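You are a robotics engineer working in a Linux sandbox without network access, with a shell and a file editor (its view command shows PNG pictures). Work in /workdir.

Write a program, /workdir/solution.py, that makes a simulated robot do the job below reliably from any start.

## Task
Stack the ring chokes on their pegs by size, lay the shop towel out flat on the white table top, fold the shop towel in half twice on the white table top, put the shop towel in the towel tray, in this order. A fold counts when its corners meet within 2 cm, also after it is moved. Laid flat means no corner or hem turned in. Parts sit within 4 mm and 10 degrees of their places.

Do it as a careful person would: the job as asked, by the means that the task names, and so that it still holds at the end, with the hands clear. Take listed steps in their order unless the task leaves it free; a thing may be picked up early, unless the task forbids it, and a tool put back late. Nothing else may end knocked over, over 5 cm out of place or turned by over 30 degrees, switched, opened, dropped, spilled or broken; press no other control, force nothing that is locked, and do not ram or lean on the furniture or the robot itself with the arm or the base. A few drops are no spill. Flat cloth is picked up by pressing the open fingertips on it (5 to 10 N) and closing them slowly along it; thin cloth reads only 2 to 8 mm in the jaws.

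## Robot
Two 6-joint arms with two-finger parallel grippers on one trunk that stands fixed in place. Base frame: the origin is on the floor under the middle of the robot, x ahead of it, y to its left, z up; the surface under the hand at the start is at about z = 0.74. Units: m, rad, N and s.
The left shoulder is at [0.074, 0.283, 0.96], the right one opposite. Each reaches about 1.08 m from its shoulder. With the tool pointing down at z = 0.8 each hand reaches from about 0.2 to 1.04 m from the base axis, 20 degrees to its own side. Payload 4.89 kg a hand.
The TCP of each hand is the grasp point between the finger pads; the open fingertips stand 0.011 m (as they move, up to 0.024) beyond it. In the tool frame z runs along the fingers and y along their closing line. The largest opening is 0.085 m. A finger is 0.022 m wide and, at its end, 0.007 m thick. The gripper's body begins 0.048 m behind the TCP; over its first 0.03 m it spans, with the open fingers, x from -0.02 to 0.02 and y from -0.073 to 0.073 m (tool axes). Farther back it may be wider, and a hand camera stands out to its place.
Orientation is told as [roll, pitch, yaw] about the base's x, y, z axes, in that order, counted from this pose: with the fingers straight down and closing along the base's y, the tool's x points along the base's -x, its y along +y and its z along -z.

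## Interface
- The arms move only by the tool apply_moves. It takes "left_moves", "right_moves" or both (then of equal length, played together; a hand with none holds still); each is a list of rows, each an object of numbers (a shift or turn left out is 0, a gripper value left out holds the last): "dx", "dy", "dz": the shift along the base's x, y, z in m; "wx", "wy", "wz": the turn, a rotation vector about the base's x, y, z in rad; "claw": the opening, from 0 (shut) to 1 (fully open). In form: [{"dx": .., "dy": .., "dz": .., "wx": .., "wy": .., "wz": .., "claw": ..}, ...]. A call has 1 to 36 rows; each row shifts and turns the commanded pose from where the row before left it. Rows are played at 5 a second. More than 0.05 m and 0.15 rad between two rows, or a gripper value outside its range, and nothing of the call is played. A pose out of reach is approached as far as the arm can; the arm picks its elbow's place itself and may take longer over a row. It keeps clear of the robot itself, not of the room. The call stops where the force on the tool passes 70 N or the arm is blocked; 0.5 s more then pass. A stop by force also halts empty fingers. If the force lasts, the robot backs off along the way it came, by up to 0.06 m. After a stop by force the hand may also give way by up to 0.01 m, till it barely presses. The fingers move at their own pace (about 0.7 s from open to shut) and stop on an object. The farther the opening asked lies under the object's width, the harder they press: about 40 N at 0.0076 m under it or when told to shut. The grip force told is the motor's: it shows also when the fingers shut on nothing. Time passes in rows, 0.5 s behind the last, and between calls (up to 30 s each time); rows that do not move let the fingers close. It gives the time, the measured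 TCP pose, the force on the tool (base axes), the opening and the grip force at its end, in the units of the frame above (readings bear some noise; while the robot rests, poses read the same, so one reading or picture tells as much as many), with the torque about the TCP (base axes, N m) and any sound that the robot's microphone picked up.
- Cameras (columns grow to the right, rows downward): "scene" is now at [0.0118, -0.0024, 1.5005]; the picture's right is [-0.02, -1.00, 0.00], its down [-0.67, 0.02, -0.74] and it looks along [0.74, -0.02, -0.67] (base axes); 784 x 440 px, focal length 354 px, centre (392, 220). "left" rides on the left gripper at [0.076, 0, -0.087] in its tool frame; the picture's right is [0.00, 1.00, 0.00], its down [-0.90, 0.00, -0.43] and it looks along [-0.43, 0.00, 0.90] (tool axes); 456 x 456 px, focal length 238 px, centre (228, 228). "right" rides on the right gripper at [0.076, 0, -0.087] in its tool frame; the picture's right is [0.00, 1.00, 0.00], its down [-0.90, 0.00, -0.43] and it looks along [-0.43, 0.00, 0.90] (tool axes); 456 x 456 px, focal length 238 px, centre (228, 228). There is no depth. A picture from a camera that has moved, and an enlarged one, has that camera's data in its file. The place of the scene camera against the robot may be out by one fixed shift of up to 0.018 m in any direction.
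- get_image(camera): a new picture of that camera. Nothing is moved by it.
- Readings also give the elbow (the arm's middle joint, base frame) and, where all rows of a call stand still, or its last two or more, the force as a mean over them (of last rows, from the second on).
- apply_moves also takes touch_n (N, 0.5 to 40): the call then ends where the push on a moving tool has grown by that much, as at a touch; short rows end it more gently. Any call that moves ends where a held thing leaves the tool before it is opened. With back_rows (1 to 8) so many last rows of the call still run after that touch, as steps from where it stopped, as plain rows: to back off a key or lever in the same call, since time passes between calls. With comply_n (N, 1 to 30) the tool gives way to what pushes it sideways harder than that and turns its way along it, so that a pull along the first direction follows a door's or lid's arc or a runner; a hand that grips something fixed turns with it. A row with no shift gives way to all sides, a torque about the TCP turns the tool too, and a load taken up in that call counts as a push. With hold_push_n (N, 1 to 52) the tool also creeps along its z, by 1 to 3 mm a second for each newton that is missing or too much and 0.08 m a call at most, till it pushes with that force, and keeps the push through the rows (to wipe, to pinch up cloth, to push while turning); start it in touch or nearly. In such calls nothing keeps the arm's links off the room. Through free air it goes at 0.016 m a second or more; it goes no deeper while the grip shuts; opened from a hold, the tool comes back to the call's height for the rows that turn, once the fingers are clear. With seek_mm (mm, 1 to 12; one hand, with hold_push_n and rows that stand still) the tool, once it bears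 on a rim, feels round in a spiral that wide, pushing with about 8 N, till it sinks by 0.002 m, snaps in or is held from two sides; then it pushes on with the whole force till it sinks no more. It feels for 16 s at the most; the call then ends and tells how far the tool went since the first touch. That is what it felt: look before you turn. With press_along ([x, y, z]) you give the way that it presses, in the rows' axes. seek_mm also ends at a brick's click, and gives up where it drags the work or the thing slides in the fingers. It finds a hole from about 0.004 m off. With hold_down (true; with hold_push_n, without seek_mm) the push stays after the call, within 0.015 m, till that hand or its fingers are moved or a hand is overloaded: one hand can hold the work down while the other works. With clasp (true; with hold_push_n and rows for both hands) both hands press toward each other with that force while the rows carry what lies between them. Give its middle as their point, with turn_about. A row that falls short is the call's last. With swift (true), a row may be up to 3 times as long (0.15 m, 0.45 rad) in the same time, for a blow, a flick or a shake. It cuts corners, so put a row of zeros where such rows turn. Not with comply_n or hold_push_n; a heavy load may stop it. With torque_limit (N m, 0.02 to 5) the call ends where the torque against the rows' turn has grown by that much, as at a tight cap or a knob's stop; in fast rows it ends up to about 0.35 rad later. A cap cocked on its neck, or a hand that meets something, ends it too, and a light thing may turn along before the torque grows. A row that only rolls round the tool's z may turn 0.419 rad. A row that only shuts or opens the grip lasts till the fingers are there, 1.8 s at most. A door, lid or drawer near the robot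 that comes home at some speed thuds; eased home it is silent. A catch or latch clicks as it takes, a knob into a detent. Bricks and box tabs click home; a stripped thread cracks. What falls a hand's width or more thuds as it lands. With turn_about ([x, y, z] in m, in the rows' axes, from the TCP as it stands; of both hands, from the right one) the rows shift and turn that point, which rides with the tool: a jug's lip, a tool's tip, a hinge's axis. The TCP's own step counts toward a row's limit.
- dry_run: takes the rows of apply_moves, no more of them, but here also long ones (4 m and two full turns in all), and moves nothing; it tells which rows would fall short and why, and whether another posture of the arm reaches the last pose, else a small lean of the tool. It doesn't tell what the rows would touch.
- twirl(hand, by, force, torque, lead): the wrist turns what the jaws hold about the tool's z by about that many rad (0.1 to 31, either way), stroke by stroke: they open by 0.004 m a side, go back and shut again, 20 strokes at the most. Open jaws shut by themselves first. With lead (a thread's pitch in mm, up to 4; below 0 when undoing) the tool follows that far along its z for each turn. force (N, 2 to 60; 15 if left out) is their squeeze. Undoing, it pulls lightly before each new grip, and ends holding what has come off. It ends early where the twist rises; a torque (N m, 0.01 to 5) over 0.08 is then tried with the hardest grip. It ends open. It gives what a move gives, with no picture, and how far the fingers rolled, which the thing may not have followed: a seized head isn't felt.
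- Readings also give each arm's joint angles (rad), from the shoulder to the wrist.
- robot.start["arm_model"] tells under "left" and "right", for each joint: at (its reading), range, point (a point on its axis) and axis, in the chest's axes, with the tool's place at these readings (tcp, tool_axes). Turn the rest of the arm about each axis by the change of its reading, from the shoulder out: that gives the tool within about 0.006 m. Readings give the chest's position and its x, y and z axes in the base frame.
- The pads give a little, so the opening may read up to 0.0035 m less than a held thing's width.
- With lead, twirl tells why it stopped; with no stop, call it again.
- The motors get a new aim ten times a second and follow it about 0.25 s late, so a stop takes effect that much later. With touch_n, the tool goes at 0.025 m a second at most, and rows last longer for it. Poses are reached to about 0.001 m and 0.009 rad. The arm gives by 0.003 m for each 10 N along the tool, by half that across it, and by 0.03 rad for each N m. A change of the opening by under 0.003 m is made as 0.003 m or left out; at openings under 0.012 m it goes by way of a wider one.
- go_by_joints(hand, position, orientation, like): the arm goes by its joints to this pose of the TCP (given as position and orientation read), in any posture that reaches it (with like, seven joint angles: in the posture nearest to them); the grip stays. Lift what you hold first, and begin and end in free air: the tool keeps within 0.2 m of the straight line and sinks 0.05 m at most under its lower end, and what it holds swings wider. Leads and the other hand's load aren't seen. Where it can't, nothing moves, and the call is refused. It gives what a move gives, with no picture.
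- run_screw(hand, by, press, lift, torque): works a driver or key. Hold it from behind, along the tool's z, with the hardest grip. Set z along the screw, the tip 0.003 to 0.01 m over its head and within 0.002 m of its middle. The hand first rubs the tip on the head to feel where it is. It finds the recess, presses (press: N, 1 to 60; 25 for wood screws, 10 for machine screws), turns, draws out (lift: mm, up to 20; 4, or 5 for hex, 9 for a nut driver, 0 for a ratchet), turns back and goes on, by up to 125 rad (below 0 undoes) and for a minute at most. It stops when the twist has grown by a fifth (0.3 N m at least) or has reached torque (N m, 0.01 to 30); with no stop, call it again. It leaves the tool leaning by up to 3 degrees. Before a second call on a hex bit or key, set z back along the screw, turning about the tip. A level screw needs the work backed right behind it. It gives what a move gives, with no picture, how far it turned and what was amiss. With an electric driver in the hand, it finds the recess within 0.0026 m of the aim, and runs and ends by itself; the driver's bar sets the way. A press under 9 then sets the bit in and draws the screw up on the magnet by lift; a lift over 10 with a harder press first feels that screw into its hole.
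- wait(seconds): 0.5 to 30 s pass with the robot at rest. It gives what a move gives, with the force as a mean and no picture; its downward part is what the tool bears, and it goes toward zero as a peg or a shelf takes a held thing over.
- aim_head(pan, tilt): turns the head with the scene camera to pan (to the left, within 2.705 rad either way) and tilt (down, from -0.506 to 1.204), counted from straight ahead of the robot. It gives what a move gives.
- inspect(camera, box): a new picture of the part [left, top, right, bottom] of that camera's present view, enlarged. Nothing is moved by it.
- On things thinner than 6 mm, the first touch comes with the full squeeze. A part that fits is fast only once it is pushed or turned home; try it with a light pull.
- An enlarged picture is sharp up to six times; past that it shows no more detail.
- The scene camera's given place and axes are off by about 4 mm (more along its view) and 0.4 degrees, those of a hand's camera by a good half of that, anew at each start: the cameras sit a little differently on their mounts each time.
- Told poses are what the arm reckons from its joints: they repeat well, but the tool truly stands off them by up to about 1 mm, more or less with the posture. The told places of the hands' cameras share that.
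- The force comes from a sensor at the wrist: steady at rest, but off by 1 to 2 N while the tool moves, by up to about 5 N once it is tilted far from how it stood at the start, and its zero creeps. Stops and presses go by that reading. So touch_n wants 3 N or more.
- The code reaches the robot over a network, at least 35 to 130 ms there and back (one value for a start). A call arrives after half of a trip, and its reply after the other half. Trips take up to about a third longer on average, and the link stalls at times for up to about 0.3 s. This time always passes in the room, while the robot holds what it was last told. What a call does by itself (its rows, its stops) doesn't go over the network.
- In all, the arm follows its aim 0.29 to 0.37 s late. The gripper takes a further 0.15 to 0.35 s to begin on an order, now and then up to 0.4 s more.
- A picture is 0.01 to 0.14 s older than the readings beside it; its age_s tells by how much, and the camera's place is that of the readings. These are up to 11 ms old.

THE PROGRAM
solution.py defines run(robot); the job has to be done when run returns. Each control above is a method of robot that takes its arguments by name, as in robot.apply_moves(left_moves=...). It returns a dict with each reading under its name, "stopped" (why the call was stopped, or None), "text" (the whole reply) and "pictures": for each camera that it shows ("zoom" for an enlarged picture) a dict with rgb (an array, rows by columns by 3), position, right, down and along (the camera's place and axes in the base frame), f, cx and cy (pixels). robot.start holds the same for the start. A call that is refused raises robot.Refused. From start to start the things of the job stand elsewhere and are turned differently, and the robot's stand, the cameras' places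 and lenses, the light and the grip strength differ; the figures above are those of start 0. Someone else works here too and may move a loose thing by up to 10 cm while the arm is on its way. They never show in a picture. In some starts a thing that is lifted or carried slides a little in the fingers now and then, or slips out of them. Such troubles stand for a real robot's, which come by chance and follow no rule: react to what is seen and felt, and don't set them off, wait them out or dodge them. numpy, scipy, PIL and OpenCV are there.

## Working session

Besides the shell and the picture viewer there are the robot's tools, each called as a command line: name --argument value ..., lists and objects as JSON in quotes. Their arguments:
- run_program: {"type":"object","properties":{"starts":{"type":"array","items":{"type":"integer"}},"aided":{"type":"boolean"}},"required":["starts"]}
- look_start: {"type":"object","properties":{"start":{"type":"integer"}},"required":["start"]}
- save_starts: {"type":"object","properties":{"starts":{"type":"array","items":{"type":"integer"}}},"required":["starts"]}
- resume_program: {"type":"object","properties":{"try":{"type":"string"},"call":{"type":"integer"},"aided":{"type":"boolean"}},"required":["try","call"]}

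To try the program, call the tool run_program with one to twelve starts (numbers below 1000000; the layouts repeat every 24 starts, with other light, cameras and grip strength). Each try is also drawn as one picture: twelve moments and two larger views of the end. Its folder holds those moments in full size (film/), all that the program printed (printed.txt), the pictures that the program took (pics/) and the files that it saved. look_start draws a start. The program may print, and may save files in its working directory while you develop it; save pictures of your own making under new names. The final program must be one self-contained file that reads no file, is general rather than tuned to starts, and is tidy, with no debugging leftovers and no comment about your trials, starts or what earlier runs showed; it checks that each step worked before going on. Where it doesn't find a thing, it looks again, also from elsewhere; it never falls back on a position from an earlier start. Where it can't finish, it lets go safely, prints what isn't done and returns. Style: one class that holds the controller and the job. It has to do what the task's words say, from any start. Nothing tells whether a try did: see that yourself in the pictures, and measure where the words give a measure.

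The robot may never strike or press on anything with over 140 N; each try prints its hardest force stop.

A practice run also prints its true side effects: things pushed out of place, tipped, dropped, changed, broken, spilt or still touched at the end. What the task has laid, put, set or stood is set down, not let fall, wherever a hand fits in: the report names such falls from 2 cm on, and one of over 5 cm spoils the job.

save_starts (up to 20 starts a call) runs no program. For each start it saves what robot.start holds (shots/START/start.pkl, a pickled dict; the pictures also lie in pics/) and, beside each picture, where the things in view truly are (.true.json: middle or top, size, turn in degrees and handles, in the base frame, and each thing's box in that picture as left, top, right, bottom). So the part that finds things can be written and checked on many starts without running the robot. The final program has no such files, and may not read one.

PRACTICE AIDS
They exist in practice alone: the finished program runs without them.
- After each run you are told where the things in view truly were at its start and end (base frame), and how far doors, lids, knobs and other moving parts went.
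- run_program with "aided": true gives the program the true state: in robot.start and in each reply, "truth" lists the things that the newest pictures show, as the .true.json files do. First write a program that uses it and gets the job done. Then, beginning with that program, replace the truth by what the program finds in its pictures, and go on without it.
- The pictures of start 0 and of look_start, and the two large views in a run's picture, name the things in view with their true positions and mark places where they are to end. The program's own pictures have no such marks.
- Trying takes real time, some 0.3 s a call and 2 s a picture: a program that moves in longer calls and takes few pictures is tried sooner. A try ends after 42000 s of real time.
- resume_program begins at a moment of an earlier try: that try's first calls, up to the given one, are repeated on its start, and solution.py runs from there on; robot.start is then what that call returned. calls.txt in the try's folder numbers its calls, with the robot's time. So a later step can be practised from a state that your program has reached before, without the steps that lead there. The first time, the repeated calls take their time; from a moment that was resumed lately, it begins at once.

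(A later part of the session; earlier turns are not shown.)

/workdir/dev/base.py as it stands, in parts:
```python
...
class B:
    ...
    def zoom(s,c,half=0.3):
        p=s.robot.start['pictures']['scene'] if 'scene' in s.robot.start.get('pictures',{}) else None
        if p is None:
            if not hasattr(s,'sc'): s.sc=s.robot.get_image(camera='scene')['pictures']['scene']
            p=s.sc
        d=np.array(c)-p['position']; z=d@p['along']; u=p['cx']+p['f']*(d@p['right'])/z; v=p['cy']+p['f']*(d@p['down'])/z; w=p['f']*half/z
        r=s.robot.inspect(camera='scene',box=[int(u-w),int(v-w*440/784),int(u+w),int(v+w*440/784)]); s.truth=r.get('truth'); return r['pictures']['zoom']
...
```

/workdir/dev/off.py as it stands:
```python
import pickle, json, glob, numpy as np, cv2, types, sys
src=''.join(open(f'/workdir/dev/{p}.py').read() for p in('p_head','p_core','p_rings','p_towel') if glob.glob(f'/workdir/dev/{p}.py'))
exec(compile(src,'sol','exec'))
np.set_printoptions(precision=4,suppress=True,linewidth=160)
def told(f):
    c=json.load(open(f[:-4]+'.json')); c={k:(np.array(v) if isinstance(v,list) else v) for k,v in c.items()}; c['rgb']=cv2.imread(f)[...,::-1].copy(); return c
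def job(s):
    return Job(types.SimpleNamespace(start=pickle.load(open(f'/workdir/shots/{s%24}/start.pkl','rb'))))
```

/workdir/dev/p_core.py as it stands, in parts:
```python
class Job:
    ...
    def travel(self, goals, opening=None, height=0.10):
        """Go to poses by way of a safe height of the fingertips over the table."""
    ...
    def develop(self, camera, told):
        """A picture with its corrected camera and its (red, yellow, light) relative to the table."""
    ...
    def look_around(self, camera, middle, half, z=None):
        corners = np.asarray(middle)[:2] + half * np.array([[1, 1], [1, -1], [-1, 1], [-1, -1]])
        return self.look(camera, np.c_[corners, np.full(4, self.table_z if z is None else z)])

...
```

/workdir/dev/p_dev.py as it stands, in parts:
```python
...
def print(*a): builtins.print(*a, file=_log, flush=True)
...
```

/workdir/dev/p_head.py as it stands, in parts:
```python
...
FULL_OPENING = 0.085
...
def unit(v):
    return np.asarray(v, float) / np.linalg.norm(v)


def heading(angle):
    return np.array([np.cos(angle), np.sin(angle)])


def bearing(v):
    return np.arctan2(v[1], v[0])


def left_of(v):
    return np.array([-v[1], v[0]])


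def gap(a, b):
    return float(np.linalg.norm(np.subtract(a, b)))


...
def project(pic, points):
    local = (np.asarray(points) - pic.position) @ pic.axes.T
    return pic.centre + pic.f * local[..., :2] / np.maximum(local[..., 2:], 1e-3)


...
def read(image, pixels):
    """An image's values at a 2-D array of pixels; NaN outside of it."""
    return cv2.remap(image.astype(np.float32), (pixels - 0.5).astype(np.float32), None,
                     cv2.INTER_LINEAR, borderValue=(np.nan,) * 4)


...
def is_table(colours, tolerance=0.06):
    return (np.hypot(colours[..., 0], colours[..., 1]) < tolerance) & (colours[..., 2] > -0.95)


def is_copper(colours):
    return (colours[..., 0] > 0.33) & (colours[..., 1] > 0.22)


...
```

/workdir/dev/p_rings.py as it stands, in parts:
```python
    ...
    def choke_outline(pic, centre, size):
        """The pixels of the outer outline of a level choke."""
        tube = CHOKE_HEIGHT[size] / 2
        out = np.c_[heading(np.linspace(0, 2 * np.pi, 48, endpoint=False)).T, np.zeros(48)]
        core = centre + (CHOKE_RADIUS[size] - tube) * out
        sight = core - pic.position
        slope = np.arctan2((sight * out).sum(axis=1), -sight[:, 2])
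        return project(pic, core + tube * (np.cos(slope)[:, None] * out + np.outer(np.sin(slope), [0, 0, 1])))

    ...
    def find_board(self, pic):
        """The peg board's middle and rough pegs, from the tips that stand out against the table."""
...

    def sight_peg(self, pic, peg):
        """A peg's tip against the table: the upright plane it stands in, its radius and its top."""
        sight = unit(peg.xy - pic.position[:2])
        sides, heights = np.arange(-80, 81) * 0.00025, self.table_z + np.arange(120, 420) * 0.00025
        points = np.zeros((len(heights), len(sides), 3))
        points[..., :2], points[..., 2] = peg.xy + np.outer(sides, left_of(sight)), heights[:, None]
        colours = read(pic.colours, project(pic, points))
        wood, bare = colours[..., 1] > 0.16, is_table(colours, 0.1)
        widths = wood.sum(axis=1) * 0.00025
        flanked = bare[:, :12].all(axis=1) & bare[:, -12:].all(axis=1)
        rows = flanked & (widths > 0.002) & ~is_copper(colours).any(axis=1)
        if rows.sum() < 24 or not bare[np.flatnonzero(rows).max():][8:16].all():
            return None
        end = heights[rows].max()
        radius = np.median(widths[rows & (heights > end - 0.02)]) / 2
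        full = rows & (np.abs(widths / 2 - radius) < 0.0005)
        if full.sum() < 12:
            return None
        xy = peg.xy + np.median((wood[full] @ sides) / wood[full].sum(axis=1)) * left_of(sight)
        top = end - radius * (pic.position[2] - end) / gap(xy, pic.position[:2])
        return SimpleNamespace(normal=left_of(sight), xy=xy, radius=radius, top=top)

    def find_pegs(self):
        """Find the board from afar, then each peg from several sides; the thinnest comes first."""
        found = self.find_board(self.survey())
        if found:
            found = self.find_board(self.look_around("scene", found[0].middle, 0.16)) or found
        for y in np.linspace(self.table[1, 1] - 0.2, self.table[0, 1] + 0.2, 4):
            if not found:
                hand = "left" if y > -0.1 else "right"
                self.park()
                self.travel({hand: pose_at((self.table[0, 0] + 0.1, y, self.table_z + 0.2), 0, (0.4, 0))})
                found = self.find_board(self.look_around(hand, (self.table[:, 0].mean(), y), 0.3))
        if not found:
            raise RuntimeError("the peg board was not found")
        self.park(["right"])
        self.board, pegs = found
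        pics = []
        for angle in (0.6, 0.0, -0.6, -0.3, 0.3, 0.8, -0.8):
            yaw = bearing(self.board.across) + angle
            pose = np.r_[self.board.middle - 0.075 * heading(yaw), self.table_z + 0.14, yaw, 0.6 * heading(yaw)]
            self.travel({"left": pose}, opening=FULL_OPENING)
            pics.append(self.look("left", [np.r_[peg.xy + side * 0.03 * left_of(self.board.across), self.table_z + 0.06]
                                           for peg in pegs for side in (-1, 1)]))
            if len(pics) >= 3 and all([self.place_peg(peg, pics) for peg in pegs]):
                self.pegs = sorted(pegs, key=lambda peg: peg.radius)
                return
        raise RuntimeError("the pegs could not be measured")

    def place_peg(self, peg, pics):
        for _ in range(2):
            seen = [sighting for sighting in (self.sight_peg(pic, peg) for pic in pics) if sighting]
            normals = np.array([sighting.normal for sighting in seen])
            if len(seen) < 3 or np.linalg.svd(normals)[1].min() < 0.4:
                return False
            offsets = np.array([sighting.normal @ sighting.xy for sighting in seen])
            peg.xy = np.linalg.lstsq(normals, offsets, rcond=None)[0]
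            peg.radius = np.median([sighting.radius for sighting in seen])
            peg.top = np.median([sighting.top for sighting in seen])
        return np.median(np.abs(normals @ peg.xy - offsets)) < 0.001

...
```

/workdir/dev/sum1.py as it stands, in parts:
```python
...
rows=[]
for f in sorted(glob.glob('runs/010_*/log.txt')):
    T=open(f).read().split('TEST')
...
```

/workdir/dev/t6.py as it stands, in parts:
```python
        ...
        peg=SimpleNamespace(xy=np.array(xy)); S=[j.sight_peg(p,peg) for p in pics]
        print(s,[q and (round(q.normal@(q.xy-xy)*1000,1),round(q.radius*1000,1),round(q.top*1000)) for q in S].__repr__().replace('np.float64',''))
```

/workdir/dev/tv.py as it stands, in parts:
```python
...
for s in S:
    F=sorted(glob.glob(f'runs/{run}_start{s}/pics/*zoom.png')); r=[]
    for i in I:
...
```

View /workdir/dev/v.png

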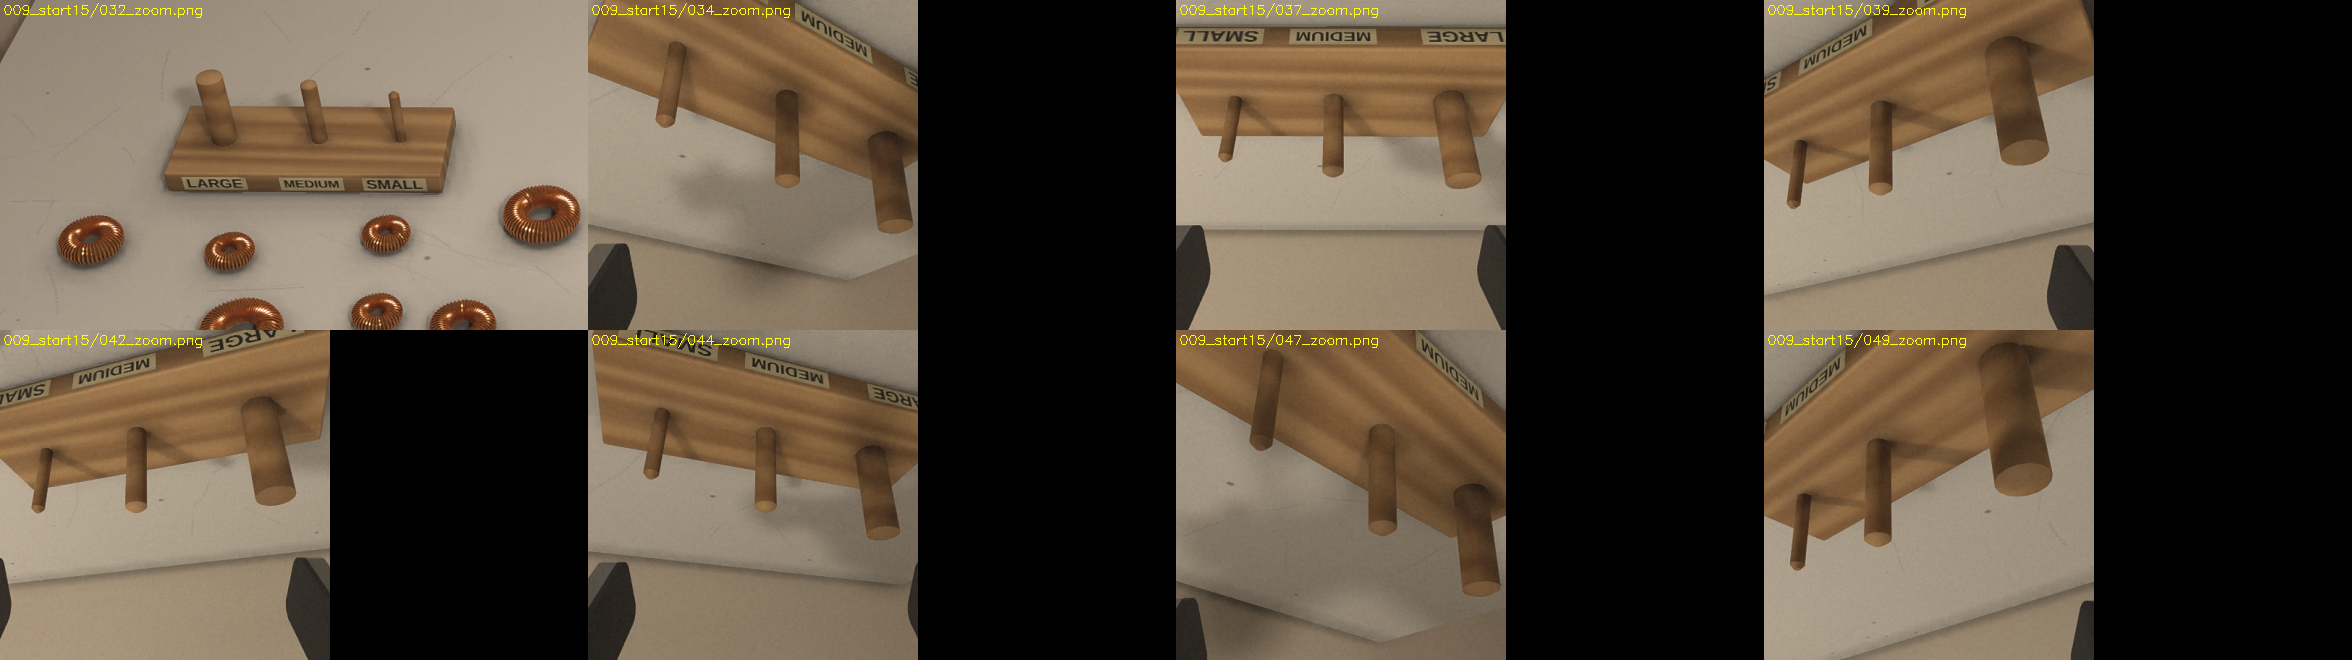

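```bash
cd /workdir && python3 - <<'E'
s=open('dev/p_rings.py').read()
a=s.index("    def sight_peg"); b=s.index("    def find_pegs")
new='''    def sight_peg(self, pic, peg):
        """A peg's tip against the table: the upright plane it stands in, its radius and its top."""
        sight, cell = unit(peg.xy - pic.position[:2]), 0.00025
        sides, heights = np.arange(-140, 141) * cell, self.table_z + np.arange(120, 420) * cell
        points = np.zeros((len(heights), len(sides), 3))
        points[..., :2], points[..., 2] = peg.xy + np.outer(sides, left_of(sight)), heights[:, None]
        colours = read(pic.colours, project(pic, points))
        wood, bare = colours[..., 1] > 0.16, is_table(colours, 0.1)
        runs, _ = ndimage.label(wood, [[0, 0, 0], [1, 1, 1], [0, 0, 0]])
        slices = np.array([(heights[row.start], sides[run].mean(), (run.stop - run.start) * cell / 2)
                           for row, run in ndimage.find_objects(runs)
                           if 8 < run.stop - run.start < 110 and 12 <= run.start and run.stop < len(sides) - 12
                           and bare[row, run.start - 12:run.start - 8].all() and bare[row, run.stop + 8:run.stop + 12].all()
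                           and abs(sides[run].mean()) < 0.02 and not is_copper(colours[row, run]).all()])
        if len(slices) < 24:
            return None
        slices = slices[np.abs(slices[:, 1] - np.median(slices[:, 1])) < 0.002]
        end = slices[:, 0].max(initial=0)
        slices = slices[slices[:, 0] > end - 0.025]
        if len(slices) < 24:
            return None
        radius = np.percentile(slices[:, 2], 70)
        side = np.median(slices[np.abs(slices[:, 2] - radius) < 0.001, 1])
        if not bare[np.abs(heights - end - 0.003).argmin(), np.abs(sides - side).argmin()]:
            return None
        xy = peg.xy + side * left_of(sight)
        top = end - radius * (pic.position[2] - end) / gap(xy, pic.position[:2])
        return SimpleNamespace(normal=left_of(sight), xy=xy, radius=radius, top=top)

'''
open('dev/p_rings.py','w').write(s[:a]+new+s[b:])
E
cat > dev/t8.py <<'E'
from off import *
import re
for R in sorted(glob.glob('runs/009_*'))+['runs/008_start11']:
    n=int(R.split('start')[1]); j=job(n); dy=.05*(n%24 in(15,17,23)); j.table=np.array([[.6,-.77+dy],[1.18,.51+dy]])
    L=open(R+'/log.txt').read().split('\n'); m=[l for l in L if l.startswith("{'left'")][0]
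    array=np.array; M=eval(m[:m.index('}')+1]); j.mount={k:v/1000 for k,v in M.items()}
    F=sorted(glob.glob(R+'/pics/*zoom.png')); T=[told(f) for f in F[:17]]
    cam=['scene' if t['position'][2]>1.4 else 'left' for t in T]
    for t,c in zip(T[:6],cam): j.develop(c,t)
    i=[k for k in range(8,17) if cam[k]=='scene' and cam[k+1]=='left'][0]
    b,pegs=j.find_board(j.develop('scene',T[i])); pics=[j.develop('left',t) for t in T[i+1:i+4]]
    print(n,[(j.place_peg(p,pics),np.round((p.xy-(.92,y+dy))*1000,1).tolist(),round(p.radius*1e3,1),round(getattr(p,'top',0),3)) for p,y in zip(pegs,(.179,.239,.309))])
E
python3 dev/t8.py 2>&1 | sed 's/np.float64//g; s/np.True_/T/g'
```

```text
1 [(T, [0.9, 0.2], (3.6), (0.801)), (T, [1.0, -0.0], (5.6), (0.81)), (T, [1.0, -0.3], (9.1), (0.816))]
15 [(T, [0.3, 0.7], (3.8), (0.801)), (T, [0.3, 1.5], (5.8), (0.809)), (T, [0.5, 2.3], (9.2), (0.814))]
18 [(T, [0.2, -0.3], (3.9), (0.8)), (T, [0.2, -0.5], (5.8), (0.809)), (T, [0.2, -0.9], (9.2), (0.814))]
23 [(T, [-0.6, 0.0], (3.6), (0.8)), (T, [-0.7, -0.7], (5.6), (0.809)), (T, [-0.7, -1.4], (9.1), (0.814))]
31 [(T, [-1.3, 0.1], (3.4), (0.801)), (T, [-1.3, -0.4], (5.4), (0.809)), (T, [-1.4, -1.0], (8.9), (0.814))]
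4 [(T, [-0.9, 0.1], (3.8), (0.801)), (T, [-1.1, -0.3], (5.6), (0.81)), (False, [-1.4, -0.6], (9.2), (0.813))]
50 [(T, [0.1, -0.9], (3.4), (0.801)), (T, [-0.1, 0.5], (5.5), (0.809)), (T, [-0.2, 2.5], (9.1), (0.814))]
53 [(T, [0.4, 0.3], (3.7), (0.8)), (T, [0.4, 1.2], (5.8), (0.809)), (T, [0.6, 2.3], (9.2), (0.814))]
11 [(T, [-0.6, 0.8], (3.8), (0.801)), (T, [-0.5, 1.1], (5.8), (0.81)), (T, [-0.7, 1.4], (9.2), (0.815))]
```

```bash
cd /workdir && python3 - <<'E'
s=open('dev/p_rings.py').read()
a=s.index("        pics = []\n        for angle in (0.6, 0.0"); b=s.index("    def place_peg")
new='''        for peg in pegs:
            self.measure_peg(peg)
        self.pegs = sorted(pegs, key=lambda peg: peg.radius)

    def measure_peg(self, peg):
        pics = []
        for angle in (0.6, 0.0, -0.6, -0.3, 0.3, 0.8, -0.8):
            yaw = bearing(self.board.across) + angle
            pose = np.r_[peg.xy - 0.075 * heading(yaw), self.table_z + 0.14, yaw, 0.6 * heading(yaw)]
            self.travel({"left": pose}, opening=FULL_OPENING)
            pics.append(self.look_around("left", peg.xy, 0.05, self.table_z + 0.05))
            if len(pics) >= 3 and self.place_peg(peg, pics):
                return
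        raise RuntimeError("the pegs could not be measured")

'''
open('dev/p_rings.py','w').write(s[:a]+new+s[b:])
E
F=$(ls runs/009_start23/pics/*zoom.png); python3 - <<'E'
import glob,json,cv2,numpy as np
F=[f for f in sorted(glob.glob('/workdir/runs/009_start23/pics/*zoom.png')) if json.load(open(f[:-4]+'.json'))['position'][2]>1.4]
print([f[-12:-9] for f in F])
ims=[cv2.resize(cv2.imread(f)[120:330,230:520],None,fx=2.2,fy=2.2,interpolation=cv2.INTER_CUBIC) for f in (F[0],F[-1])]
cv2.imwrite('/workdir/dev/v.png',np.hstack(ims))
import pickle
for s in range(24):
    T=json.load(open(f'/workdir/shots/{s}/pics/000_scene.true.json'))['things']
    print(s,sum('choke' in t['name'] for t in T),end='; ')
E
```

```text
['006', '011', '030', '032', '044', '194']
0 9; 1 9; 2 9; 3 9; 4 9; 5 9; 6 9; 7 9; 8 9; 9 9; 10 9; 11 9; 12 9; 13 9; 14 9; 15 9; 16 9; 17 9; 18 9; 19 9; 20 9; 21 9; 22 9; 23 9; 
```

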